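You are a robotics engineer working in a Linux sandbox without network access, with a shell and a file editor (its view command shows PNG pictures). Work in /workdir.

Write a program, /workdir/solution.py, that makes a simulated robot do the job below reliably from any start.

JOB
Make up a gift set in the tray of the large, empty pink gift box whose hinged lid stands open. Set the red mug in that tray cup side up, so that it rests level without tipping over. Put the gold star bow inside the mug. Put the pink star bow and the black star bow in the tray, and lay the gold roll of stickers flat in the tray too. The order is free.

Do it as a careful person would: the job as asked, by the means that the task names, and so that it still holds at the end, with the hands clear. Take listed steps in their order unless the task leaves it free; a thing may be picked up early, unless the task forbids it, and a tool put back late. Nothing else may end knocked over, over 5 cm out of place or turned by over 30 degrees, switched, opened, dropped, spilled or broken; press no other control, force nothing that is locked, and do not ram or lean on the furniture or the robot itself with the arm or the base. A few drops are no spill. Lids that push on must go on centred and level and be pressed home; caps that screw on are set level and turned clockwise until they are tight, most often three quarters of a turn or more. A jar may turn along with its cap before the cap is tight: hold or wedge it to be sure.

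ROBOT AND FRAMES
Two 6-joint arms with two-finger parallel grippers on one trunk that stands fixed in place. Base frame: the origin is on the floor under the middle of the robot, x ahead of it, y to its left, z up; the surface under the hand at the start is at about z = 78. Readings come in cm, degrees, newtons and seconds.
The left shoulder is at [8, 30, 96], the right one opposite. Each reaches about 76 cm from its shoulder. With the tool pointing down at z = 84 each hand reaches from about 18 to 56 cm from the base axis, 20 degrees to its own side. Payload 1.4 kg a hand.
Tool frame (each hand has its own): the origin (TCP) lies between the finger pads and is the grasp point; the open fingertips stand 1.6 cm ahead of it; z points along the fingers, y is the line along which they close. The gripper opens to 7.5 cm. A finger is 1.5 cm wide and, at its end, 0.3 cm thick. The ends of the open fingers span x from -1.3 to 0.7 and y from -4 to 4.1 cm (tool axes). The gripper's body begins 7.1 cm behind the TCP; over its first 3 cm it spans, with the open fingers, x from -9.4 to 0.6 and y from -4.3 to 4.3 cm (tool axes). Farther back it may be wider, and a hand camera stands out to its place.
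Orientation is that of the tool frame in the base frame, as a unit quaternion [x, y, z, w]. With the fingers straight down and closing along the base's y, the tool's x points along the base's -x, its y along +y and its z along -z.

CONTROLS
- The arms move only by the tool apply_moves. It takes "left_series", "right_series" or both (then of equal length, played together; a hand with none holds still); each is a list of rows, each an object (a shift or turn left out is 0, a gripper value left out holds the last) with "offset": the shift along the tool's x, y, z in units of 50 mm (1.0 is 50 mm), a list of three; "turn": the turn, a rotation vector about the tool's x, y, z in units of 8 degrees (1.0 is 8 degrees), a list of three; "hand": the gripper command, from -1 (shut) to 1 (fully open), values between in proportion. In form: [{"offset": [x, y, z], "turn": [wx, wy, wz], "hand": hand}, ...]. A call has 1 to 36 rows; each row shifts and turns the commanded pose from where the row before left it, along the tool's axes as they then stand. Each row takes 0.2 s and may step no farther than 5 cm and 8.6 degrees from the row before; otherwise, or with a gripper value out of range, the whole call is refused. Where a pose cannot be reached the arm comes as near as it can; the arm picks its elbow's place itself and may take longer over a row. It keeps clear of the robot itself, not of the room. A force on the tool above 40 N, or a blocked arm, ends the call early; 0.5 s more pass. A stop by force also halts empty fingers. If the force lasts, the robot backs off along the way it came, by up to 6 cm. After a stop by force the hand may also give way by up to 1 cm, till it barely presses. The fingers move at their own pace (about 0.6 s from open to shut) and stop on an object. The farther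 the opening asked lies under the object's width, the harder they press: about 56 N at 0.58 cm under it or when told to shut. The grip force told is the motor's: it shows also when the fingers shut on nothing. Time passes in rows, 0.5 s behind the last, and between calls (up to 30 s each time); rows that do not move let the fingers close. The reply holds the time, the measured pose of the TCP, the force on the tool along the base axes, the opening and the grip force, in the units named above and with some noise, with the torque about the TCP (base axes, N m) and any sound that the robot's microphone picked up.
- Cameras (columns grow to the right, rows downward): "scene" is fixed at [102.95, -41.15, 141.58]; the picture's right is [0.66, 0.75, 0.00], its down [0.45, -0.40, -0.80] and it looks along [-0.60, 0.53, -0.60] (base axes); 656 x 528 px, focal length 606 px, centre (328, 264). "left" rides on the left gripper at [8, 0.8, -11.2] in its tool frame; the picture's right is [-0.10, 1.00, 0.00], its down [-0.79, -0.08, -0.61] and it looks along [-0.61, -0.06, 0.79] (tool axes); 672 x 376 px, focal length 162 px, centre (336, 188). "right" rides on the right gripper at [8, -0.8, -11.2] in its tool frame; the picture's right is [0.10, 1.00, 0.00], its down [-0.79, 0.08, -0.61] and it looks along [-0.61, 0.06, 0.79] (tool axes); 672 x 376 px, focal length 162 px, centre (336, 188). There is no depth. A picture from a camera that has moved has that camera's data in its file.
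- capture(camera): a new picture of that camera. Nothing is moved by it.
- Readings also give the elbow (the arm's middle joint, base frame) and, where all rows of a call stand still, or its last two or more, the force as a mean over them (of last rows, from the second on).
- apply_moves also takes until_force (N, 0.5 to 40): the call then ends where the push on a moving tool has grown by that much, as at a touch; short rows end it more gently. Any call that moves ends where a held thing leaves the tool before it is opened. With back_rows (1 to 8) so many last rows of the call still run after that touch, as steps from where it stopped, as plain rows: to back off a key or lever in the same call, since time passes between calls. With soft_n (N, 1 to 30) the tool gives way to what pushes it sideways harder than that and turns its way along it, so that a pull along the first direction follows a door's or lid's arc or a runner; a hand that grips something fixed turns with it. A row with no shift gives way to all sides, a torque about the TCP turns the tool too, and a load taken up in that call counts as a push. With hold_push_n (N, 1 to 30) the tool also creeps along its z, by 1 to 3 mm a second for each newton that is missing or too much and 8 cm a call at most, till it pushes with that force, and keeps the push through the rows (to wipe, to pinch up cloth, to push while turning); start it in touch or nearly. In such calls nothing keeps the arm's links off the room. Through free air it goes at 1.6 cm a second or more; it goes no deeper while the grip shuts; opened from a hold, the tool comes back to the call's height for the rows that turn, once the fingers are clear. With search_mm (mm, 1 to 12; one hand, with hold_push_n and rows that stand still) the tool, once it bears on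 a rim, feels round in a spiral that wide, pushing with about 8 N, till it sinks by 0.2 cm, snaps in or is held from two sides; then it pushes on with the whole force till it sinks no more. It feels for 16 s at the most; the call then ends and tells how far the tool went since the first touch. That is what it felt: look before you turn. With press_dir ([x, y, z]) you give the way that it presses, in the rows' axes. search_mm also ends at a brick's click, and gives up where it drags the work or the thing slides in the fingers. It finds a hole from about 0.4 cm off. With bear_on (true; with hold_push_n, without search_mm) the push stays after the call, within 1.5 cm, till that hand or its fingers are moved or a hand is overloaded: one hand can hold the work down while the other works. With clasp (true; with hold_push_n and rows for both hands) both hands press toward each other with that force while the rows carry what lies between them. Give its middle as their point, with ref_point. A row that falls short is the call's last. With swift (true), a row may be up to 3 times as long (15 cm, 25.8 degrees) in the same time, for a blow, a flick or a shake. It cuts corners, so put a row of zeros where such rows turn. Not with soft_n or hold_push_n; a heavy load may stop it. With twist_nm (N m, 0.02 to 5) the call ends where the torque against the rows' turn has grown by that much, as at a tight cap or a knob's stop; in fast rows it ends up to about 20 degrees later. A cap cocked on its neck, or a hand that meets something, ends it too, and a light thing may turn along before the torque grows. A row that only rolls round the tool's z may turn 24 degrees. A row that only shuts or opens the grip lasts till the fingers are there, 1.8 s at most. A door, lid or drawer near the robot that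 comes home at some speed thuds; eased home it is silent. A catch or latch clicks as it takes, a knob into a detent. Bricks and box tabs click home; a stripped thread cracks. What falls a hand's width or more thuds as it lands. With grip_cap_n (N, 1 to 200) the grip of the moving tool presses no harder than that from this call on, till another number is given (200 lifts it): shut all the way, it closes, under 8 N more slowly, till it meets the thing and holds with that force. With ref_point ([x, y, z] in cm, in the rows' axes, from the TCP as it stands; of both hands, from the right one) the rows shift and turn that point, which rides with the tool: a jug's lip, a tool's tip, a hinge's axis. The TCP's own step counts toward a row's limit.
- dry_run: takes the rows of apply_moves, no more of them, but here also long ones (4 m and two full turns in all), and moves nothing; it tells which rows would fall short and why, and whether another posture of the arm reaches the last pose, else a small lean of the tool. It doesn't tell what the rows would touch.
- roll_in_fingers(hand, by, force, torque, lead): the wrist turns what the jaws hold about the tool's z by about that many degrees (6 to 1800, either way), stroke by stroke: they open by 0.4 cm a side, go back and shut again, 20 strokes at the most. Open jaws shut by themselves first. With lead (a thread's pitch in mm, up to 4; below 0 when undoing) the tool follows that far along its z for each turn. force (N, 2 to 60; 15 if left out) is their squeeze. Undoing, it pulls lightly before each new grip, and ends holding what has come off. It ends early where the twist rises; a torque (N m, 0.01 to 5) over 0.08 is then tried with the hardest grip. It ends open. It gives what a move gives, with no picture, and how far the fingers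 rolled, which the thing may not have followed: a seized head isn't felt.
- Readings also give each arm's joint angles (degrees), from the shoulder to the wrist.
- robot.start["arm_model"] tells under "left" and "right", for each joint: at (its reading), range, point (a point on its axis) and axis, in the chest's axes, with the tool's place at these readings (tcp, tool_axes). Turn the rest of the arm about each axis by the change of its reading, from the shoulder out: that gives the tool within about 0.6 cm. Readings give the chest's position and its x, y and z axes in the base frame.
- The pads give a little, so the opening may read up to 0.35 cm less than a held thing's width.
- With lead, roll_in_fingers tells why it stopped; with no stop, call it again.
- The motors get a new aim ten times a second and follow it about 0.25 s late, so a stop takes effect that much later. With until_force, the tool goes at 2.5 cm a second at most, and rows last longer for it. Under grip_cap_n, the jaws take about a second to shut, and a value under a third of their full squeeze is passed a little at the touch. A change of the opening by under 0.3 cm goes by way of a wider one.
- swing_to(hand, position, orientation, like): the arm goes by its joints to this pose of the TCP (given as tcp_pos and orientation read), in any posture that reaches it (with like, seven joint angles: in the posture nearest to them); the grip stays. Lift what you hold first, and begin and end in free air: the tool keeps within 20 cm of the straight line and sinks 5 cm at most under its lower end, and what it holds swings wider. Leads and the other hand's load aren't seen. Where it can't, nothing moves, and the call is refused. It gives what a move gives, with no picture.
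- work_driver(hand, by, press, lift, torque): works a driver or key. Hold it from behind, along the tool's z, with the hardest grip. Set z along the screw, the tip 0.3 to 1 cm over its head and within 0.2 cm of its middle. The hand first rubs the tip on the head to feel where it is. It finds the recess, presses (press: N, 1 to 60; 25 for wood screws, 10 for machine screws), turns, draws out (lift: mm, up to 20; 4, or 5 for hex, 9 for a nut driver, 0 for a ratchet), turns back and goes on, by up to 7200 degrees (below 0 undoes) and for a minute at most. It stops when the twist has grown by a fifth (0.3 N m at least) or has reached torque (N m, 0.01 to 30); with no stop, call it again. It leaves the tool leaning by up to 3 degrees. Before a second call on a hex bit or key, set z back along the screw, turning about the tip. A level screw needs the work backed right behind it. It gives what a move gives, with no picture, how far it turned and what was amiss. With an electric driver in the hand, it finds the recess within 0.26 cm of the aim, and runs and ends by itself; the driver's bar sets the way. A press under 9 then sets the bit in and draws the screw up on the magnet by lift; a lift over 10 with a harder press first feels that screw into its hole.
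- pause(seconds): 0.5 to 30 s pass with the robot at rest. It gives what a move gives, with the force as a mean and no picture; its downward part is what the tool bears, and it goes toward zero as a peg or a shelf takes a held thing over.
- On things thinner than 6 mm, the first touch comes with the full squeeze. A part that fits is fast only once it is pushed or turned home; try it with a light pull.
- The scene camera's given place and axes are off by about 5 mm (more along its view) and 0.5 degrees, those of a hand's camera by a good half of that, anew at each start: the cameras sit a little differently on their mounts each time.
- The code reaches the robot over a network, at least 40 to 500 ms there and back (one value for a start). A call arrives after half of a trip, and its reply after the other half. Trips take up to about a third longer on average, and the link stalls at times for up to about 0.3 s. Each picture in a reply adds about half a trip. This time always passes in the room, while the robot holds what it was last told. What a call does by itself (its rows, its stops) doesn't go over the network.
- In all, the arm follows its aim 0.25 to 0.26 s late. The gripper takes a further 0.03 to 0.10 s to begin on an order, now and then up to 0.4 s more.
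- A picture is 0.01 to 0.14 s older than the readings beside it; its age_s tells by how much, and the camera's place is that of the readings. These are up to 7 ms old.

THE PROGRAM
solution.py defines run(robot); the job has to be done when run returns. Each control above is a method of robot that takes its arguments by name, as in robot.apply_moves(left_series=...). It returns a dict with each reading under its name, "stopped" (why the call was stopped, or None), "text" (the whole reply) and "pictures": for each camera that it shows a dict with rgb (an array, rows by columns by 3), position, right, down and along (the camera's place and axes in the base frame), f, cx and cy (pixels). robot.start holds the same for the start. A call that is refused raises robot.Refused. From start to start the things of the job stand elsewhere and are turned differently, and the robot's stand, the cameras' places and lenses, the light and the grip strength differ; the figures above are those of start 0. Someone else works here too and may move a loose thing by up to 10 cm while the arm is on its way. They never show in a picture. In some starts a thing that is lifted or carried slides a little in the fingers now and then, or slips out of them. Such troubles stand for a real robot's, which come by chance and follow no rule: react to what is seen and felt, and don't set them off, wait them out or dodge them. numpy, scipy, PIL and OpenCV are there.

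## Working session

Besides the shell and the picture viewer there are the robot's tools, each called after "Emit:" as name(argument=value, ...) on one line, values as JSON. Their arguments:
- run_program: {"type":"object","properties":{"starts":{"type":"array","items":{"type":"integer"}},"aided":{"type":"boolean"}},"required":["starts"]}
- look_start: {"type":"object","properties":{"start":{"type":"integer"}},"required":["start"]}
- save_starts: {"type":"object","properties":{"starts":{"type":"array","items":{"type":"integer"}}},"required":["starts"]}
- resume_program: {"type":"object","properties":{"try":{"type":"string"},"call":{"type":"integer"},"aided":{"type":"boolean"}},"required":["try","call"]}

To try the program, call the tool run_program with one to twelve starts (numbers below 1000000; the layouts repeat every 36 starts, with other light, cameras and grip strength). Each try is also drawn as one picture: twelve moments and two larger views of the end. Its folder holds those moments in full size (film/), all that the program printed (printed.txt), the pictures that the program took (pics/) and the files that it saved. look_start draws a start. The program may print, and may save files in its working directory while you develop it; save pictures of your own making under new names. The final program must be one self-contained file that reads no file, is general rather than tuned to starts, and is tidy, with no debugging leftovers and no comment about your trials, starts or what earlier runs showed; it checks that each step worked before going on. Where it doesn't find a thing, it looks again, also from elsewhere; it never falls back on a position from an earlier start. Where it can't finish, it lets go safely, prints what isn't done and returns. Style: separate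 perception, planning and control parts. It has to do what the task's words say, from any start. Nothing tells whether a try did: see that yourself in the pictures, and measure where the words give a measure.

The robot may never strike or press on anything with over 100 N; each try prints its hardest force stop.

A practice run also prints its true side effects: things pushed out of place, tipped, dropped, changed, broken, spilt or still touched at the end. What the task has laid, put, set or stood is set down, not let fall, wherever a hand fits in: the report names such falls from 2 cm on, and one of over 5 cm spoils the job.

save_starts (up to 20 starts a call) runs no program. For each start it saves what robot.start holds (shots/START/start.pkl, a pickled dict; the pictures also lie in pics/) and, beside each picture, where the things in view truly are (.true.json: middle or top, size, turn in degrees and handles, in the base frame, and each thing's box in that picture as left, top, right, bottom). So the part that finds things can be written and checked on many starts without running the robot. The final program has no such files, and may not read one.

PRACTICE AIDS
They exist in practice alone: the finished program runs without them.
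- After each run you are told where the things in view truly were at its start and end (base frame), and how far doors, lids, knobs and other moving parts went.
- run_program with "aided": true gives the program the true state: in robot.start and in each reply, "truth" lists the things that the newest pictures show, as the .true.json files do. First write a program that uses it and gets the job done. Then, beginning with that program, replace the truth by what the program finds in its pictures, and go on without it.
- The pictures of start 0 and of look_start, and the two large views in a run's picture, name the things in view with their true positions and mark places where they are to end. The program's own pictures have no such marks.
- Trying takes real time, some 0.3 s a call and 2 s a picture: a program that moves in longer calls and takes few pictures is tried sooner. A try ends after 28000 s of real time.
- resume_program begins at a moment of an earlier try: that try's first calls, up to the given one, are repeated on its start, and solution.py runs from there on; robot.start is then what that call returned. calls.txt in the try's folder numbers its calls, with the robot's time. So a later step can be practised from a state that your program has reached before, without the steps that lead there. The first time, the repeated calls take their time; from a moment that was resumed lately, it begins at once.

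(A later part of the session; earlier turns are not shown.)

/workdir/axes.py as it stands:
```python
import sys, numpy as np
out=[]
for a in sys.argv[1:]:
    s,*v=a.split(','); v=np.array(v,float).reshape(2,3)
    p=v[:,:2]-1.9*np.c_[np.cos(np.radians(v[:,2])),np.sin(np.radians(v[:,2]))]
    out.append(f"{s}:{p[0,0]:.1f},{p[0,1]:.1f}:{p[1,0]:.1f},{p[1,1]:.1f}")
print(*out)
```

```bash
cd /workdir && cp final_v5.py solution.py; grep -n "PICK\|SET\|lowered" runs/062_start1065/log.txt | cut -c1-200; awk '/SET tray/{c++} c==3' runs/062_start1065/log.txt | head -24 | cut -c1-330
```

```text
12:PICK gold star bow left [11. 35.  0.] rim 0 -> red mug [67.7  20.35 88.  ] cost 0.8
25:  lowered 3 err [-0.11 -0.02 -0.01] rot 0.3
30:SET red mug [67.7  20.35 88.  ]
44:  lowered 4 err [-0.09  0.06  0.04] rot 0.5
60:PICK gold roll of stickers right [30. 45.  0.] rim 0 -> tray [ 75.29 -14.07  79.95] cost 7.8
74:  lowered 4 err [ 0.07 -0.07 -0.02] rot 1.1
79:SET tray [ 75.29 -14.07  79.95]
89:  lowered 3 err [-0.03  0.03  0.37] rot 0.5
97:PICK pink star bow right [40. 45.  0.] rim 0 -> tray [ 72.88 -20.41  79.95] cost 8.4
114:  lowered 3 err [0.15 0.02 0.03] rot 1.0
119:SET tray [ 72.88 -20.41  79.95]
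129:  lowered 3 err [0.14 0.11 0.38] rot 0.4
137:PICK black star bow right [55. 40.  0.] rim 0 -> tray [ 74.16 -26.16  79.95] cost 10.7
150:  lowered 3 err [ 0.03 -0.06 -0.08] rot 0.7
155:SET tray [ 74.16 -26.16  79.95]
164:  lowered 3 err [-0.02  0.   -0.03] rot 0.6
173:PICK red mug left [11. 45.  0.] rim 1 -> table [39.  9. 78.] cost 7.9
188:  lowered 6 err [0.04 0.01 0.1 ] rot 0.5
193:SET table [39.  9. 78.]
205:  lowered 3 err [-0.1   0.03 -0.07] rot 0.9
215:PICK red mug right [51. 60. -0.] rim -1 -> tray [70.25 -7.43 78.3 ] cost 5.4
229:  lowered 3 err [-0.01  0.04  0.08] rot 0.4
234:SET tray [70.25 -7.43 78.3 ]
249:  lowered 5 err [-0.31 -0.17 -0.28] rot 1.1
SET tray [ 74.16 -26.16  79.95]
  [116] t201.0 r rows 28 at [ 70.24 -26.04  91.99] [-16.  55.  -0.] lag [-0.23  0.18  0.49] [ 0.1 -1.1  1.  -0.   0.3  0.5] F [-10.  -1.  -1.] w 4.8 g 24.7 
LOOK [118] right True twist [-4.  -0.9  0.6] shift [-0.08  0.25  1.21] grip [0.9  0.   1.95] up [-0.28  0.06  0.96] | red mu[68.3 20.4] gold r[ 75.3 -13.8] pink s[ 72.5 -20.8] h3
     truth mug[67.9 20.5 82.7] star[68.1 20.7 79.6] star[ 72.8 -20.6  79.2] star[ 71.5 -26.6  91.7]tilt16 yaw-131.0<tool [0.1 0.  0.8]> seal[ 74.7 -13.9  79.8]
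  [119] t206.1 r rows 11 at [ 73.3  -25.97  84.48] [-17.  55.   0.] lag [-0.07 -0.04  0.67] [-0.1 -1.   0.5  0.3  0.2  0.1] F [4. 0. 2.] w 4.8 g 24.6 
  settled 0 err [ 0.07  0.04 -0.67] rot 0.2
  [120] t207.4 r rows 2 at [ 73.57 -25.95  84.  ] [-17.  56.   0.] lag [ 0.2  -0.02  1.19] [-0.1 -0.8 -0.6  0.7  0.1  0.1] F [-2. -1.  3.] w 4.8 g 24.2 
  [121] t208.7 r rows 2 at [ 73.49 -25.92  83.01] [-17.  56.   0.] lag [0.22 0.   1.21] [-0.  -1.4  0.7 -0.4  0.1  0.1] F [-5. -1.  2.] w 4.8 g 23.5 
  [122] t209.7 r rows 1 at [ 73.39 -25.93  81.84] [-17.  56.   0.] lag [ 0.18 -0.01  1.05] [-0.1 -1.3  0.8 -0.4  0.2  0.1] F [-1.  0.  2.] w 4.8 g 24.0 
  lowered 3 err [-0.02  0.   -0.03] rot 0.6
  [123] t211.0 r rows 1 at [ 73.38 -25.95  81.81] [-17.  56.   0.] lag [ 0.17 -0.03  1.02] [-0.1 -1.4  0.9 -0.5  0.2  0.2] F [-2. -1.  2.] w 6.03 g 0.0 
  [124] t212.8 r rows 4 at [ 73.18 -25.95  83.31] [-16.  55.  -0.] lag [-0.2  0.  -1.3] [ 0.   1.2  0.  -0.2 -0.1 -0.2] F [-6. -1. -1.] w 6.03 g 0.0 
  [125] t215.1 r rows 7 at [ 70.72 -26.25  93.38] [-17.  55.   0.] lag [ 0.24  0.02 -0.62] [-0.   0.6  0.4 -1.2  0.2  0.1] F [9. 1. 0.] w 6.03 g 0.0 
LOOK [126] right True twist [-3.8 -1.1  0.4] shift [0.08 0.03 1.15] | red mu[68.3 20.4] gold r[ 75.3 -13.8] pink s[ 72.5 -20.8] black [ 74.1 -26.4] h3
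     truth mug[67.9 20.5 82.7] star[68.1 20.7 79.6] star[ 72.8 -20.6  79.2] star[ 74.1 -26.3  79.2] seal[ 74.7 -13.9  79.8]
LOOK [127] scene None | red mu[68.3 20.4] gold r[ 75.3 -13.8] pink s[ 72.5 -20.8] black [ 74.1 -26.4] h3
     truth mug[67.9 20.5 82.7] star[68.1 20.7 79.6] star[ 72.8 -20.6  79.2] star[ 74.1 -26.3  79.2] seal[ 74.7 -13.9  79.8]
  [128] t223.4 r rows 25 at [ 31.25 -55.5   97.22] [-45.  21.  -0.] lag [-0.21 -0.05  0.22] [-0.3 -0.8  0.6 -0.3  0.  -0.1] F [-3.  3. -2.] w 6.03 g 0.0 
PICK red mug left [11. 45.  0.] rim 1 -> table [39.  9. 78.] cost 7.9
  [130] t225.7 l rows 1 at [31.44 55.48 96.92] [45. 20.  0.] lag [-0.02  0.03 -0.08] [ 0.   0.3 -0.2  0.3  0.  -0.2] F [3. 2. 1.] w 3.24 g 0.0 
  [131] t229.9 l rows 16 at [66.64 23.98 91.75] [11. 45. -0.] lag [-0.28  0.07  0.25] [ 0.1 -0.8  0.8  0.1 -0.2 -0. ] F [-14.   3.  -3.] w 3.24 g 0.1 
LOOK [133] left True twist [-0.3 -1.7  2.5] shift [ 0.51  0.1  -0.08] | red mu[68.2 20.4] gold r[ 75.3 -13.8] pink s[ 72.5 -20.8] black [ 74.1 -26.4] h3
     truth mug[67.9 20.5 82.7] star[68.1 20.7 79.6] star[ 72.8 -20.6  79.2] star[ 74.1 -26.3  79.2] seal[ 74.7 -13.9  79.8]
  [134] t233.2 l rows 3 at [66.85 24.02 89.95] [11. 45. -0.] lag [-0.04  0.08  0.03] [ 0.2  0.3 -0.9  1.  -0.4  0.1] F [ 5. -1.  2.] w 3.24 g 0.0 
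```

```bash
cd /workdir && python3 - <<'E'
import cv2,numpy as np,glob
ims=[]
for d,ns in (('runs/061_start1065/pics/',['118_right','129_right','151_right','160_right']),):
  for n in ns:
    im=cv2.imread(d+n+'.png')[20:260,176:496]; im=cv2.resize(im,(560,420),interpolation=cv2.INTER_CUBIC); cv2.putText(im,n,(3,16),0,0.6,(0,255,0),1); ims.append(im)
cv2.imwrite('v/m1065.png',np.vstack([np.hstack(ims[:2]),np.hstack(ims[2:])]))
E
```

```text
(no output)
```

View /workdir/v/m1065.png

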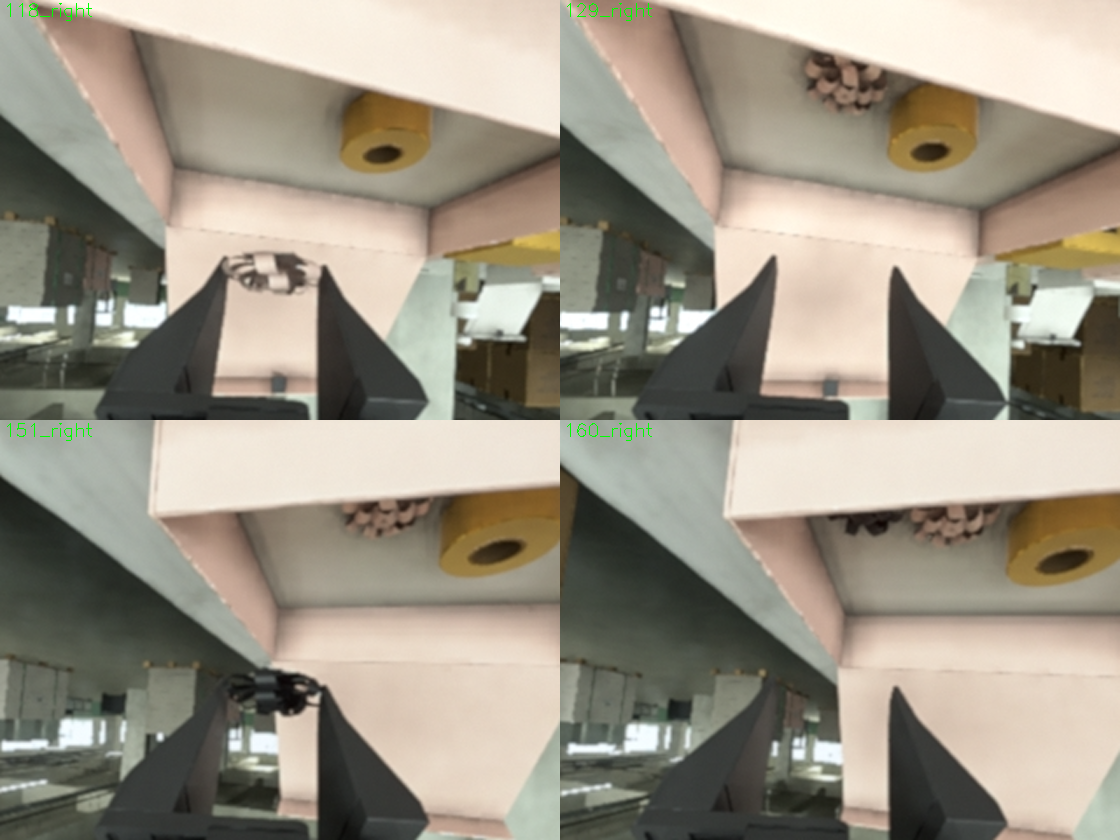

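```bash
cd /workdir && cmp solution.py final_v5.py && echo "clean final in place"
```

```text
clean final in place
```

Emit:
run_program(starts=[1072,1073,1074,1075,1076,1077,1078,1079,1080,1081,1082,1083])

```text
start 1072: the program ran to its end; ended at 267 s after 180 calls; force stops 0; side effects: none; picture: runs/063_start1072/film.png
truly, at the start (base frame, cm): mug middle [60.6, 35.5, 82.7], turned 3.0 degrees; pink large magnetic gift box tray top [72.0, 1.0, 78.2], turned -92.0 degrees; star bow middle [42.1, 48.9, 78.9], turned 89.0 degrees; star bow middle [41.8, 20.8, 78.9], turned 77.0 degrees; star bow middle [34.1, 37.4, 78.9], turned -122.0 degrees; seal sticker roll middle [48.0, -7.6, 79.5], turned 96.0 degrees; cord offcut middle [41.9, -17.0, 78.2]; black rag middle [42.4, 7.0, 78.2]; ribbon spool middle [63.0, 69.0, 79.4], turned -164.0 degrees; sliding gift box middle [61.0, 85.0, 80.2], turned -180.0 degrees
truly, at the end (base frame, cm): mug middle [72.8, 9.8, 83.0], turned -36.0 degrees; pink large magnetic gift box tray top [72.0, 1.0, 78.2], turned -92.0 degrees; star bow middle [71.1, 10.7, 79.9], turned 10.0 degrees; star bow middle [64.4, 6.1, 79.2], turned 88.0 degrees; star bow middle [68.7, 0.2, 79.2], turned -164.0 degrees; seal sticker roll middle [68.1, -7.7, 79.8], turned 48.0 degrees; ribbon spool middle [63.0, 69.0, 79.4], turned -164.0 degrees; cord offcut middle [41.9, -17.0, 78.2]
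truly, parts that move: gold magnetic gift box ribbon tab turns from -150 (shut) to 150 (open) degrees: 0 at the start, 0 to 0 on the way, 0 at the end; gold magnetic gift box lid turns from 0 (shut) to 125 (open) degrees: -0 at the start, -0 to -0 on the way, -0 at the end; pink sliding gift box drawer slides from 0 (shut) to 100 (open) mm: -0 at the start, -0 to -0 on the way, -0 at the end; pink sliding gift box ribbon tab turns from -150 (shut) to 150 (open) degrees: -0 at the start, -0 to -0 on the way, -0 at the end; pink large magnetic gift box lid turns from 0 (shut) to 125 (open) degrees: 125 at the start, 125 to 125 on the way, 125 at the end; pink large magnetic gift box ribbon tab turns from -150 (shut) to 150 (open) degrees: -124.6 at the start, -124.6 to -124.6 on the way, -124.6 at the end
The gift set is made up.

start 1073: the program ran to its end; ended at 372 s after 214 calls; force stops 0; side effects: none; picture: runs/063_start1073/film.png
truly, at the start (base frame, cm): mug middle [65.8, 18.1, 82.7], turned 157.0 degrees; pink large magnetic gift box tray top [67.0, -9.0, 78.2], turned -92.0 degrees; star bow middle [38.4, 43.9, 78.9], turned -132.0 degrees; star bow middle [33.4, 15.0, 78.9], turned -86.0 degrees; star bow middle [23.9, 29.3, 78.9], turned 79.0 degrees; seal sticker roll middle [26.4, -23.5, 79.5], turned -172.0 degrees; cord offcut middle [36.9, -27.0, 78.2]; black rag middle [37.4, -3.0, 78.2]; ribbon spool middle [58.0, 59.0, 79.4], turned -164.0 degrees; large magnetic gift box middle [67.0, -9.0, 81.5], turned -92.0 degrees; gold magnetic gift box ribbon tab middle [75.8, 25.0, 79.3], turned to 0.0 degrees (shut -150.0, open 150.0); gold magnetic gift box lid middle [80.8, 25.0, 82.9], turned to -0.0 degrees (shut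 0.0, open 125.0); magnetic gift box middle [82.0, 25.0, 80.5], turned -90.0 degrees; pink sliding gift box ribbon tab middle [78.4, 49.0, 80.3], turned to -0.0 degrees (shut -150.0, open 150.0)
truly, at the end (base frame, cm): mug middle [63.4, 0.4, 83.0], turned 149.0 degrees; pink large magnetic gift box tray top [67.0, -9.0, 78.2], turned -92.0 degrees; star bow middle [70.4, -12.7, 79.2], turned -111.0 degrees; star bow middle [62.6, -18.3, 79.2], turned -42.0 degrees; seal sticker roll middle [61.4, -8.9, 79.8], turned 115.0 degrees; ribbon spool middle [58.0, 59.0, 79.4], turned -164.0 degrees; sliding gift box middle [56.0, 75.0, 80.2], turned -180.0 degrees; cord offcut middle [36.9, -27.0, 78.2]; pink magnetic gift box ribbon tab middle [68.3, 73.0, 79.6], turned to 0.0 degrees (shut -150.0, open 150.0); smoothing block middle [56.0, 92.0, 79.1], turned -100.0 degrees
truly, parts that move: gold magnetic gift box ribbon tab turns from -150 (shut) to 150 (open) degrees: 0 at the start, 0 to 0 on the way, 0 at the end; gold magnetic gift box lid turns from 0 (shut) to 125 (open) degrees: -0 at the start, -0 to -0 on the way, -0 at the end; pink sliding gift box ribbon tab turns from -150 (shut) to 150 (open) degrees: -0 at the start, -0 to -0 on the way, -0 at the end; pink magnetic gift box ribbon tab turns from -150 (shut) to 150 (open) degrees: 0 at the start, 0 to 0 on the way, 0 at the end; pink magnetic gift box lid turns from 0 (shut) to 125 (open) degrees: -0 at the start, -0 to -0 on the way, -0 at the end; pink sliding gift box drawer slides from 0 (shut) to 100 (open) mm: -0 at the start, -0 to -0 on the way, -0 at the end; pink large magnetic gift box lid turns from 0 (shut) to 125 (open) degrees: 125 at the start, 125 to 125 on the way, 125 at the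 end; pink large magnetic gift box ribbon tab turns from -150 (shut) to 150 (open) degrees: -124.6 at the start, -124.6 to -124.6 on the way, -124.6 at the end
Setback: the gold star bow is not where it was
The gift set is made up.

start 1074: the program ran to its end; ended at 281 s after 216 calls; force stops 0; side effects: none; picture: runs/063_start1074/film.png
truly, at the start (base frame, cm): mug middle [71.1, 20.7, 82.7], turned -151.0 degrees; pink large magnetic gift box tray top [77.0, -14.0, 78.2], turned -92.0 degrees; star bow middle [42.6, 27.2, 78.9], turned 63.0 degrees; star bow middle [47.5, 6.8, 78.9], turned 105.0 degrees; star bow middle [35.2, 13.1, 78.9], turned 102.0 degrees; seal sticker roll middle [53.3, -21.8, 79.5], turned 87.0 degrees; cord offcut middle [46.9, -32.0, 78.2]; black rag middle [47.4, -8.0, 78.2]; ribbon spool middle [68.0, 54.0, 79.4], turned -164.0 degrees; large magnetic gift box middle [77.0, -14.0, 81.5], turned -92.0 degrees
truly, at the end (base frame, cm): mug middle [69.9, -3.6, 83.0], turned -138.0 degrees; pink large magnetic gift box tray top [77.0, -14.0, 78.2], turned -92.0 degrees; star bow middle [73.7, -25.9, 79.2], turned 48.0 degrees; star bow middle [68.6, -20.0, 79.2], turned 75.0 degrees; seal sticker roll middle [72.9, -12.7, 79.8], turned 91.0 degrees; cord offcut middle [46.9, -32.0, 78.2]; ribbon spool middle [68.0, 54.0, 79.4], turned -164.0 degrees; sliding gift box middle [66.0, 70.0, 80.2], turned -180.0 degrees
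truly, parts that move: gold magnetic gift box lid turns from 0 (shut) to 125 (open) degrees: -0 at the start, -0 to -0 on the way, -0 at the end; pink sliding gift box ribbon tab turns from -150 (shut) to 150 (open) degrees: -0 at the start, -0 to -0 on the way, -0 at the end; pink sliding gift box drawer slides from 0 (shut) to 100 (open) mm: -0 at the start, -0 to -0 on the way, -0 at the end; pink large magnetic gift box lid turns from 0 (shut) to 125 (open) degrees: 125 at the start, 125 to 125 on the way, 125 at the end; pink large magnetic gift box ribbon tab turns from -150 (shut) to 150 (open) degrees: -124.6 at the start, -125 to -124.6 on the way, -125 at the end; gold magnetic gift box ribbon tab turns from -150 (shut) to 150 (open) degrees: 0 at the start, 0 to 0 on the way, 0 at the end; pink magnetic gift box lid turns from 0 (shut) to 125 (open) degrees: -0 at the start, -0 to -0 on the way, -0 at the end; pink magnetic gift box ribbon tab turns from -150 (shut) to 150 (open) degrees: 0 at the start, 0 to 0 on the way, 0 at the end
Setback: the gold star bow is not where it was
The gift set is made up.

start 1075: the program ran to its end; ended at 278 s after 183 calls; force stops 0; side effects: none; picture: runs/063_start1075/film.png
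truly, at the start (base frame, cm): mug middle [53.6, 28.3, 82.7], turned -154.0 degrees; pink large magnetic gift box tray top [62.0, -9.0, 78.2], turned -92.0 degrees; star bow middle [42.1, 16.9, 78.9], turned -80.0 degrees; star bow middle [32.3, 13.2, 78.9], turned 169.0 degrees; star bow middle [23.5, 32.7, 78.9], turned 174.0 degrees; seal sticker roll middle [29.0, -21.7, 79.5], turned 83.0 degrees; cord offcut middle [31.9, -27.0, 78.2]; ribbon spool middle [53.0, 59.0, 79.4], turned -164.0 degrees; sliding gift box middle [51.0, 75.0, 80.2], turned -180.0 degrees; black rag middle [32.4, -3.0, 78.2]; large magnetic gift box middle [62.0, -9.0, 81.5], turned -92.0 degrees; smoothing block middle [51.0, 92.0, 79.1], turned -100.0 degrees; pink magnetic gift box lid middle [69.6, 73.0, 83.9], turned to -0.0 degrees (shut 0.0, open 125.0)
truly, at the end (base frame, cm): mug middle [59.1, 0.2, 83.0], turned -164.0 degrees; pink large magnetic gift box tray top [62.0, -9.0, 78.2], turned -92.0 degrees; star bow middle [60.1, 0.8, 79.9], turned -75.0 degrees; star bow middle [57.4, -18.2, 79.2], turned 104.0 degrees; star bow middle [68.6, -17.0, 79.2], turned 92.0 degrees; seal sticker roll middle [55.1, -8.8, 79.8], turned 27.0 degrees; ribbon spool middle [53.0, 59.0, 79.4], turned -164.0 degrees; cord offcut middle [31.9, -27.0, 78.2]
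truly, parts that move: pink magnetic gift box lid turns from 0 (shut) to 125 (open) degrees: -0 at the start, -0 to -0 on the way, -0 at the end; gold magnetic gift box ribbon tab turns from -150 (shut) to 150 (open) degrees: 0 at the start, 0 to 0 on the way, 0 at the end; gold magnetic gift box lid turns from 0 (shut) to 125 (open) degrees: -0 at the start, -0 to -0 on the way, -0 at the end; pink sliding gift box ribbon tab turns from -150 (shut) to 150 (open) degrees: -0 at the start, -0 to -0 on the way, -0 at the end; pink sliding gift box drawer slides from 0 (shut) to 100 (open) mm: -0 at the start, -0 to -0 on the way, -0 at the end; pink large magnetic gift box lid turns from 0 (shut) to 125 (open) degrees: 125 at the start, 125 to 125 on the way, 125 at the end; pink large magnetic gift box ribbon tab turns from -150 (shut) to 150 (open) degrees: -124.6 at the start, -124.6 to -124.6 on the way, -124.6 at the end; pink magnetic gift box ribbon tab turns from -150 (shut) to 150 (open) degrees: 0 at the start, 0 to 0 on the way, 0 at the end
The gift set is made up.

start 1076: the program ran to its end; ended at 361 s after 231 calls; force stops 0; side effects: none; picture: runs/063_start1076/film.png
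truly, at the start (base frame, cm): mug middle [57.1, 31.2, 82.7], turned 179.0 degrees; pink large magnetic gift box tray top [67.0, -4.0, 78.2], turned -92.0 degrees; star bow middle [44.2, 31.6, 78.9], turned 54.0 degrees; star bow middle [34.2, 32.5, 78.9], turned 16.0 degrees; star bow middle [22.7, 17.0, 78.9], turned -23.0 degrees; seal sticker roll middle [48.9, -16.2, 79.5], turned 96.0 degrees; cord offcut middle [36.9, -22.0, 78.2]; black rag middle [37.4, 2.0, 78.2]; sliding gift box middle [56.0, 80.0, 80.2], turned -180.0 degrees; large magnetic gift box middle [67.0, -4.0, 81.5], turned -92.0 degrees
truly, at the end (base frame, cm): mug middle [62.4, -3.8, 83.0], turned 49.0 degrees; pink large magnetic gift box tray top [67.0, -4.0, 78.2], turned -92.0 degrees; star bow middle [61.1, -5.4, 79.9], turned -78.0 degrees; star bow middle [62.9, 5.5, 79.2], turned 8.0 degrees; star bow middle [62.5, -13.1, 79.2], turned -17.0 degrees; seal sticker roll middle [71.6, -13.0, 79.8], turned 112.0 degrees; cord offcut middle [36.9, -22.0, 78.2]
truly, parts that move: gold magnetic gift box ribbon tab turns from -150 (shut) to 150 (open) degrees: 0 at the start, 0 to 0 on the way, 0 at the end; gold magnetic gift box lid turns from 0 (shut) to 125 (open) degrees: -0 at the start, -0 to -0 on the way, -0 at the end; pink sliding gift box drawer slides from 0 (shut) to 100 (open) mm: -0 at the start, -0 to -0 on the way, -0 at the end; pink sliding gift box ribbon tab turns from -150 (shut) to 150 (open) degrees: -0 at the start, -0 to -0 on the way, -0 at the end; pink large magnetic gift box lid turns from 0 (shut) to 125 (open) degrees: 125 at the start, 125 to 125 on the way, 125 at the end; pink large magnetic gift box ribbon tab turns from -150 (shut) to 150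 (open) degrees: -124.6 at the start, -124.6 to -124.6 on the way, -124.6 at the end
The gift set is made up.

start 1077: the program ran to its end; ended at 292 s after 210 calls; force stops 0; side effects: none; picture: runs/063_start1077/film.png
truly, at the start (base frame, cm): mug middle [57.9, 22.0, 82.7], turned 67.0 degrees; pink large magnetic gift box tray top [72.0, -14.0, 78.2], turned -92.0 degrees; star bow middle [45.3, 14.0, 78.9], turned 83.0 degrees; star bow middle [57.4, 8.2, 78.9], turned 77.0 degrees; star bow middle [29.8, 13.7, 78.9], turned 39.0 degrees; seal sticker roll middle [45.0, -22.5, 79.5], turned -37.0 degrees; cord offcut middle [41.9, -32.0, 78.2]; black rag middle [42.4, -8.0, 78.2]; ribbon spool middle [63.0, 54.0, 79.4], turned -164.0 degrees; large magnetic gift box middle [72.0, -14.0, 81.5], turned -92.0 degrees; gold magnetic gift box ribbon tab middle [80.8, 20.0, 79.3], turned to 0.0 degrees (shut -150.0, open 150.0)
truly, at the end (base frame, cm): mug middle [66.2, -1.2, 83.0], turned 16.0 degrees; pink large magnetic gift box tray top [72.0, -14.0, 78.2], turned -92.0 degrees; star bow middle [64.3, -1.4, 79.9], turned 52.0 degrees; star bow middle [69.4, -19.2, 79.2], turned 42.0 degrees; star bow middle [65.0, -24.6, 79.2], turned -28.0 degrees; seal sticker roll middle [68.1, -11.1, 79.8], turned -31.0 degrees; cord offcut middle [41.9, -32.0, 78.2]; ribbon spool middle [63.0, 54.0, 79.4], turned -164.0 degrees; sliding gift box middle [61.0, 70.0, 80.2], turned -180.0 degrees
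truly, parts that move: gold magnetic gift box ribbon tab turns from -150 (shut) to 150 (open) degrees: 0 at the start, 0 to 0 on the way, 0 at the end; gold magnetic gift box lid turns from 0 (shut) to 125 (open) degrees: -0 at the start, -0 to -0 on the way, -0 at the end; pink sliding gift box ribbon tab turns from -150 (shut) to 150 (open) degrees: -0 at the start, -0 to -0 on the way, -0 at the end; pink sliding gift box drawer slides from 0 (shut) to 100 (open) mm: -0 at the start, -0 to -0 on the way, -0 at the end; pink large magnetic gift box lid turns from 0 (shut) to 125 (open) degrees: 125 at the start, 125 to 125 on the way, 125 at the end; pink large magnetic gift box ribbon tab turns from -150 (shut) to 150 (open) degrees: -124.6 at the start, -124.6 to -124.6 on the way, -124.6 at the end; pink magnetic gift box ribbon tab turns from -150 (shut) to 150 (open) degrees: 0 at the start, 0 to 0 on the way, 0 at the end
Setback: the gold star bow is not where it was
The gift set is made up.

start 1078: the program ran to its end; ended at 334 s after 214 calls; force stops 0; side effects: none; picture: runs/063_start1078/film.png
truly, at the start (base frame, cm): mug middle [65.9, 8.3, 82.7], turned 75.0 degrees; pink large magnetic gift box tray top [67.0, -19.0, 78.2], turned -92.0 degrees; star bow middle [39.2, 26.3, 78.9], turned -105.0 degrees; star bow middle [29.1, 11.9, 78.9], turned -103.0 degrees; star bow middle [29.0, 20.8, 78.9], turned -172.0 degrees; seal sticker roll middle [34.3, -27.4, 79.5], turned -105.0 degrees; cord offcut middle [36.9, -37.0, 78.2]; black rag middle [37.4, -13.0, 78.2]; ribbon spool middle [58.0, 49.0, 79.4], turned -164.0 degrees; large magnetic gift box middle [67.0, -19.0, 81.5], turned -92.0 degrees; sliding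 gift box middle [56.0, 65.0, 80.2], turned -180.0 degrees; gold magnetic gift box ribbon tab middle [75.8, 15.0, 79.3], turned to 0.0 degrees (shut -150.0, open 150.0); pink sliding gift box ribbon tab middle [78.4, 39.0, 80.3], turned to -0.0 degrees (shut -150.0, open 150.0); pink magnetic gift box ribbon tab middle [68.3, 63.0, 79.6], turned to 0.0 degrees (shut -150.0, open 150.0); gold magnetic gift box lid middle [80.8, 15.0, 82.9], turned to -0.0 degrees (shut 0.0, open 125.0)
truly, at the end (base frame, cm): mug middle [70.4, -28.4, 83.0], turned 23.0 degrees; pink large magnetic gift box tray top [67.0, -19.0, 78.2], turned -92.0 degrees; star bow middle [68.8, -29.2, 79.9], turned -75.0 degrees; star bow middle [62.7, -20.0, 79.2], turned -145.0 degrees; star bow middle [59.1, -28.2, 79.2], turned 124.0 degrees; seal sticker roll middle [63.3, -10.5, 79.8], turned -70.0 degrees; cord offcut middle [36.9, -37.0, 78.2]; sliding gift box middle [56.0, 65.0, 80.2], turned -180.0 degrees; ribbon spool middle [58.0, 49.0, 79.4], turned -164.0 degrees; smoothing block middle [56.0, 82.0, 79.1], turned -100.0 degrees
truly, parts that move: gold magnetic gift box ribbon tab turns from -150 (shut) to 150 (open) degrees: 0 at the start, 0 to 0 on the way, 0 at the end; pink sliding gift box ribbon tab turns from -150 (shut) to 150 (open) degrees: -0 at the start, -0 to -0 on the way, -0 at the end; pink magnetic gift box ribbon tab turns from -150 (shut) to 150 (open) degrees: 0 at the start, 0 to 0 on the way, 0 at the end; gold magnetic gift box lid turns from 0 (shut) to 125 (open) degrees: -0 at the start, -0 to -0 on the way, -0 at the end; pink large magnetic gift box lid turns from 0 (shut) to 125 (open) degrees: 125 at the start, 125 to 125 on the way, 125 at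 the end; pink sliding gift box drawer slides from 0 (shut) to 100 (open) mm: -0 at the start, -0 to -0 on the way, -0 at the end; pink magnetic gift box lid turns from 0 (shut) to 125 (open) degrees: -0 at the start, -0 to -0 on the way, -0 at the end; pink large magnetic gift box ribbon tab turns from -150 (shut) to 150 (open) degrees: -124.6 at the start, -124.6 to -124.6 on the way, -124.6 at the end
Setback: the pink star bow is not where it was
The gift set is made up.

start 1079: the program ran to its end; ended at 276 s after 183 calls; force stops 0; side effects: none; picture: runs/063_start1079/film.png
truly, at the start (base frame, cm): mug middle [52.1, 21.1, 82.7], turned -87.0 degrees; pink large magnetic gift box tray top [67.0, -14.0, 78.2], turned -92.0 degrees; star bow middle [30.5, 27.2, 78.9], turned -118.0 degrees; star bow middle [28.5, 17.9, 78.9], turned 115.0 degrees; star bow middle [42.7, 20.8, 78.9], turned -70.0 degrees; seal sticker roll middle [31.8, -23.8, 79.5], turned 145.0 degrees; cord offcut middle [36.9, -32.0, 78.2]; black rag middle [37.4, -8.0, 78.2]; ribbon spool middle [58.0, 54.0, 79.4], turned -164.0 degrees; large magnetic gift box middle [67.0, -14.0, 81.5], turned -92.0 degrees; gold magnetic gift box ribbon tab middle [75.8, 20.0, 79.3], turned to 0.0 degrees (shut -150.0, open 150.0); pink sliding gift box ribbon tab middle [78.4, 44.0, 80.3], turned to -0.0 degrees (shut -150.0, open 150.0); gold magnetic gift box lid middle [80.8, 20.0, 82.9], turned to -0.0 degrees (shut 0.0, open 125.0); sliding gift box middle [56.0, 70.0, 80.2], turned -180.0 degrees; magnetic gift box middle [82.0, 20.0, 80.5], turned -90.0 degrees
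truly, at the end (base frame, cm): mug middle [62.2, -5.8, 83.0], turned -57.0 degrees; pink large magnetic gift box tray top [67.0, -14.0, 78.2], turned -92.0 degrees; star bow middle [61.6, -4.0, 79.9], turned -134.0 degrees; star bow middle [63.5, -23.4, 79.2], turned 57.0 degrees; star bow middle [72.2, -23.5, 79.2], turned -118.0 degrees; seal sticker roll middle [59.9, -13.8, 79.8], turned 109.0 degrees; cord offcut middle [36.9, -32.0, 78.2]; ribbon spool middle [58.0, 54.0, 79.4], turned -164.0 degrees; sliding gift box middle [56.0, 70.0, 80.2], turned -180.0 degrees; pink magnetic gift box ribbon tab middle [68.3, 68.0, 79.6], turned to 0.0 degrees (shut -150.0, open 150.0)
truly, parts that move: gold magnetic gift box ribbon tab turns from -150 (shut) to 150 (open) degrees: 0 at the start, 0 to 0 on the way, 0 at the end; pink sliding gift box ribbon tab turns from -150 (shut) to 150 (open) degrees: -0 at the start, -0 to -0 on the way, -0 at the end; gold magnetic gift box lid turns from 0 (shut) to 125 (open) degrees: -0 at the start, -0 to -0 on the way, -0 at the end; pink sliding gift box drawer slides from 0 (shut) to 100 (open) mm: -0 at the start, -0 to -0 on the way, -0 at the end; pink large magnetic gift box lid turns from 0 (shut) to 125 (open) degrees: 125 at the start, 125 to 125 on the way, 125 at the end; pink large magnetic gift box ribbon tab turns from -150 (shut) to 150 (open) degrees: -124.6 at the start, -124.6 to -124.6 on the way, -124.6 at the end; pink magnetic gift box ribbon tab turns from -150 (shut) to 150 (open) degrees: 0 at the start, 0 to 0 on the way, 0 at the end
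Setback: the gold star bow needs another grasp
The gift set is made up.

start 1080: the program ran to its end; ended at 294 s after 179 calls; force stops 0; side effects: none; picture: runs/063_start1080/film.png
truly, at the start (base frame, cm): mug middle [60.0, 21.9, 82.7], turned 25.0 degrees; pink large magnetic gift box tray top [72.0, -9.0, 78.2], turned -92.0 degrees; star bow middle [40.2, 42.5, 78.9], turned 168.0 degrees; star bow middle [32.6, 16.4, 78.9], turned -68.0 degrees; star bow middle [30.4, 27.0, 78.9], turned 9.0 degrees; seal sticker roll middle [49.4, -18.6, 79.5], turned -152.0 degrees; cord offcut middle [41.9, -27.0, 78.2]; black rag middle [42.4, -3.0, 78.2]; ribbon spool middle [63.0, 59.0, 79.4], turned -164.0 degrees; large magnetic gift box middle [72.0, -9.0, 81.5], turned -92.0 degrees; gold magnetic gift box ribbon tab middle [80.8, 25.0, 79.3], turned to 0.0 degrees (shut -150.0, open 150.0)
truly, at the end (base frame, cm): mug middle [67.9, 1.5, 83.0], turned -4.0 degrees; pink large magnetic gift box tray top [72.0, -9.0, 78.2], turned -92.0 degrees; star bow middle [66.3, 1.6, 79.9], turned 90.0 degrees; star bow middle [69.5, -19.7, 79.2], turned -120.0 degrees; star bow middle [64.2, -13.8, 79.2], turned -65.0 degrees; seal sticker roll middle [68.0, -7.8, 79.8], turned -146.0 degrees; cord offcut middle [41.9, -27.0, 78.2]; ribbon spool middle [63.0, 59.0, 79.4], turned -164.0 degrees; sliding gift box middle [61.0, 75.0, 80.2], turned -180.0 degrees
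truly, parts that move: gold magnetic gift box ribbon tab turns from -150 (shut) to 150 (open) degrees: 0 at the start, 0 to 0 on the way, 0 at the end; pink sliding gift box ribbon tab turns from -150 (shut) to 150 (open) degrees: -0 at the start, -0 to -0 on the way, -0 at the end; gold magnetic gift box lid turns from 0 (shut) to 125 (open) degrees: -0 at the start, -0 to -0 on the way, -0 at the end; pink sliding gift box drawer slides from 0 (shut) to 100 (open) mm: -0 at the start, -0 to -0 on the way, -0 at the end; pink large magnetic gift box lid turns from 0 (shut) to 125 (open) degrees: 125 at the start, 125 to 125 on the way, 125 at the end; pink large magnetic gift box ribbon tab turns from -150 (shut) to 150 (open) degrees: -124.6 at the start, -124.6 to -124.6 on the way, -124.6 at the end
The gift set is made up.

start 1081: the program ran to its end; ended at 300 s after 209 calls; force stops 0; side effects: none; picture: runs/063_start1081/film.png
truly, at the start (base frame, cm): mug middle [65.4, 11.2, 82.7], turned -117.0 degrees; pink large magnetic gift box tray top [67.0, -19.0, 78.2], turned -92.0 degrees; star bow middle [50.7, 9.7, 78.9], turned 58.0 degrees; star bow middle [37.8, 19.3, 78.9], turned -153.0 degrees; star bow middle [24.3, 23.2, 78.9], turned 90.0 degrees; seal sticker roll middle [32.5, -31.3, 79.5], turned 163.0 degrees; cord offcut middle [36.9, -37.0, 78.2]; black rag middle [37.4, -13.0, 78.2]; ribbon spool middle [58.0, 49.0, 79.4], turned -164.0 degrees; large magnetic gift box middle [67.0, -19.0, 81.5], turned -92.0 degrees; sliding gift box middle [56.0, 65.0, 80.2], turned -180.0 degrees; gold magnetic gift box ribbon tab middle [75.8, 15.0, 79.3], turned to 0.0 degrees (shut -150.0, open 150.0); pink sliding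 gift box ribbon tab middle [78.4, 39.0, 80.3], turned to -0.0 degrees (shut -150.0, open 150.0); gold magnetic gift box lid middle [80.8, 15.0, 82.9], turned to -0.0 degrees (shut 0.0, open 125.0); pink magnetic gift box ribbon tab middle [68.3, 63.0, 79.6], turned to 0.0 degrees (shut -150.0, open 150.0)
truly, at the end (base frame, cm): mug middle [66.7, -24.3, 83.0], turned -122.0 degrees; pink large magnetic gift box tray top [67.0, -19.0, 78.2], turned -92.0 degrees; star bow middle [68.1, -22.5, 79.9], turned 78.0 degrees; star bow middle [63.0, -9.7, 79.2], turned 170.0 degrees; star bow middle [61.3, -28.0, 79.2], turned 0.0 degrees; seal sticker roll middle [59.8, -18.9, 79.8], turned 157.0 degrees; cord offcut middle [36.9, -37.0, 78.2]; sliding gift box middle [56.0, 65.0, 80.2], turned -180.0 degrees; ribbon spool middle [58.0, 49.0, 79.4], turned -164.0 degrees; smoothing block middle [56.0, 82.0, 79.1], turned -100.0 degrees; pink magnetic gift box ribbon tab middle [68.3, 63.0, 79.6], turned to 0.0 degrees (shut -150.0, open 150.0)
truly, parts that move: gold magnetic gift box ribbon tab turns from -150 (shut) to 150 (open) degrees: 0 at the start, 0 to 0 on the way, 0 at the end; pink sliding gift box ribbon tab turns from -150 (shut) to 150 (open) degrees: -0 at the start, -0 to -0 on the way, -0 at the end; gold magnetic gift box lid turns from 0 (shut) to 125 (open) degrees: -0 at the start, -0 to -0 on the way, -0 at the end; pink magnetic gift box ribbon tab turns from -150 (shut) to 150 (open) degrees: 0 at the start, 0 to 0 on the way, 0 at the end; pink large magnetic gift box lid turns from 0 (shut) to 125 (open) degrees: 125 at the start, 125 to 125 on the way, 125 at the end; pink sliding gift box drawer slides from 0 (shut) to 100 (open) mm: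 -0 at the start, -0 to -0 on the way, -0 at the end; pink large magnetic gift box ribbon tab turns from -150 (shut) to 150 (open) degrees: -124.6 at the start, -124.6 to -124.6 on the way, -124.6 at the end; pink magnetic gift box lid turns from 0 (shut) to 125 (open) degrees: -0 at the start, -0 to -0 on the way, -0 at the end
The gift set is made up.

start 1082: the program ran to its end; ended at 364 s after 213 calls; force stops 0; side effects: none; picture: runs/063_start1082/film.png
truly, at the start (base frame, cm): mug middle [66.1, 28.6, 82.7], turned 127.0 degrees; pink large magnetic gift box tray top [72.0, -9.0, 78.2], turned -92.0 degrees; star bow middle [45.2, 24.7, 78.9], turned 160.0 degrees; star bow middle [49.3, 12.4, 78.9], turned -139.0 degrees; star bow middle [28.4, 20.2, 78.9], turned 148.0 degrees; seal sticker roll middle [52.7, -21.2, 79.5], turned -61.0 degrees; cord offcut middle [41.9, -27.0, 78.2]; black rag middle [42.4, -3.0, 78.2]; ribbon spool middle [63.0, 59.0, 79.4], turned -164.0 degrees; large magnetic gift box middle [72.0, -9.0, 81.5], turned -92.0 degrees; gold magnetic gift box ribbon tab middle [80.8, 25.0, 79.3], turned to 0.0 degrees (shut -150.0, open 150.0)
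truly, at the end (base frame, cm): mug middle [67.0, 2.7, 83.0], turned 30.0 degrees; pink large magnetic gift box tray top [72.0, -9.0, 78.2], turned -92.0 degrees; star bow middle [65.2, 1.8, 79.9], turned 76.0 degrees; star bow middle [69.2, -19.8, 79.2], turned 166.0 degrees; star bow middle [65.8, -13.8, 79.2], turned 64.0 degrees; seal sticker roll middle [68.2, -7.5, 79.8], turned -52.0 degrees; cord offcut middle [41.9, -27.0, 78.2]; ribbon spool middle [63.0, 59.0, 79.4], turned -164.0 degrees; sliding gift box middle [61.0, 75.0, 80.2], turned -180.0 degrees
truly, parts that move: gold magnetic gift box ribbon tab turns from -150 (shut) to 150 (open) degrees: 0 at the start, 0 to 0 on the way, 0 at the end; gold magnetic gift box lid turns from 0 (shut) to 125 (open) degrees: -0 at the start, -0 to -0 on the way, -0 at the end; pink sliding gift box ribbon tab turns from -150 (shut) to 150 (open) degrees: -0 at the start, -0 to -0 on the way, -0 at the end; pink sliding gift box drawer slides from 0 (shut) to 100 (open) mm: -0 at the start, -0 to -0 on the way, -0 at the end; pink large magnetic gift box lid turns from 0 (shut) to 125 (open) degrees: 125 at the start, 125 to 125 on the way, 125 at the end; pink large magnetic gift box ribbon tab turns from -150 (shut) to 150 (open) degrees: -124.6 at the start, -124.6 to -124.6 on the way, -124.6 at the end
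The gift set is made up.

start 1083: the program ran to its end; ended at 486 s after 276 calls; force stops 0; side effects: none; picture: runs/063_start1083/film.png
truly, at the start (base frame, cm): mug middle [74.0, 13.6, 82.7], turned -168.0 degrees; pink large magnetic gift box tray top [77.0, -14.0, 78.2], turned -92.0 degrees; star bow middle [48.6, 20.0, 78.9], turned 79.0 degrees; star bow middle [49.0, 7.2, 78.9], turned -103.0 degrees; star bow middle [36.9, 20.1, 78.9], turned 146.0 degrees; seal sticker roll middle [43.4, -21.8, 79.5], turned 170.0 degrees; cord offcut middle [46.9, -32.0, 78.2]; black rag middle [47.4, -8.0, 78.2]; ribbon spool middle [68.0, 54.0, 79.4], turned -164.0 degrees; large magnetic gift box middle [77.0, -14.0, 81.5], turned -92.0 degrees
truly, at the end (base frame, cm): mug middle [71.5, -1.6, 83.0], turned 8.0 degrees; pink large magnetic gift box tray top [77.0, -14.0, 78.2], turned -92.0 degrees; star bow middle [69.4, -1.8, 79.9], turned -121.0 degrees; star bow middle [73.9, -26.2, 79.2], turned -161.0 degrees; star bow middle [71.7, -19.1, 79.2], turned 96.0 degrees; seal sticker roll middle [73.5, -8.2, 79.8], turned 156.0 degrees; cord offcut middle [46.9, -32.0, 78.2]; ribbon spool middle [68.0, 54.0, 79.4], turned -164.0 degrees
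truly, parts that move: gold magnetic gift box ribbon tab turns from -150 (shut) to 150 (open) degrees: 0 at the start, 0 to 0 on the way, 0 at the end; gold magnetic gift box lid turns from 0 (shut) to 125 (open) degrees: -0 at the start, -0 to -0 on the way, -0 at the end; pink large magnetic gift box lid turns from 0 (shut) to 125 (open) degrees: 125 at the start, 125 to 125 on the way, 125 at the end; pink large magnetic gift box ribbon tab turns from -150 (shut) to 150 (open) degrees: -124.6 at the start, -124.7 to -124.6 on the way, -124.7 at the end; pink sliding gift box drawer slides from 0 (shut) to 100 (open) mm: -0 at the start, -0 to -0 on the way, -0 at the end; pink sliding gift box ribbon tab turns from -150 (shut) to 150 (open) degrees: -0 at the start, -0 to -0 on the way, -0 at the end
Setback: the gold star bow is not where it was
The gift set is made up.
```

```bash
cd /workdir && python3 inmug.py 063 $(python3 axes.py 1073,65.8,18.1,157,63.4,0.4,149 1074,71.1,20.7,-151,69.9,-3.6,-138)
```

```text
(no output)
```

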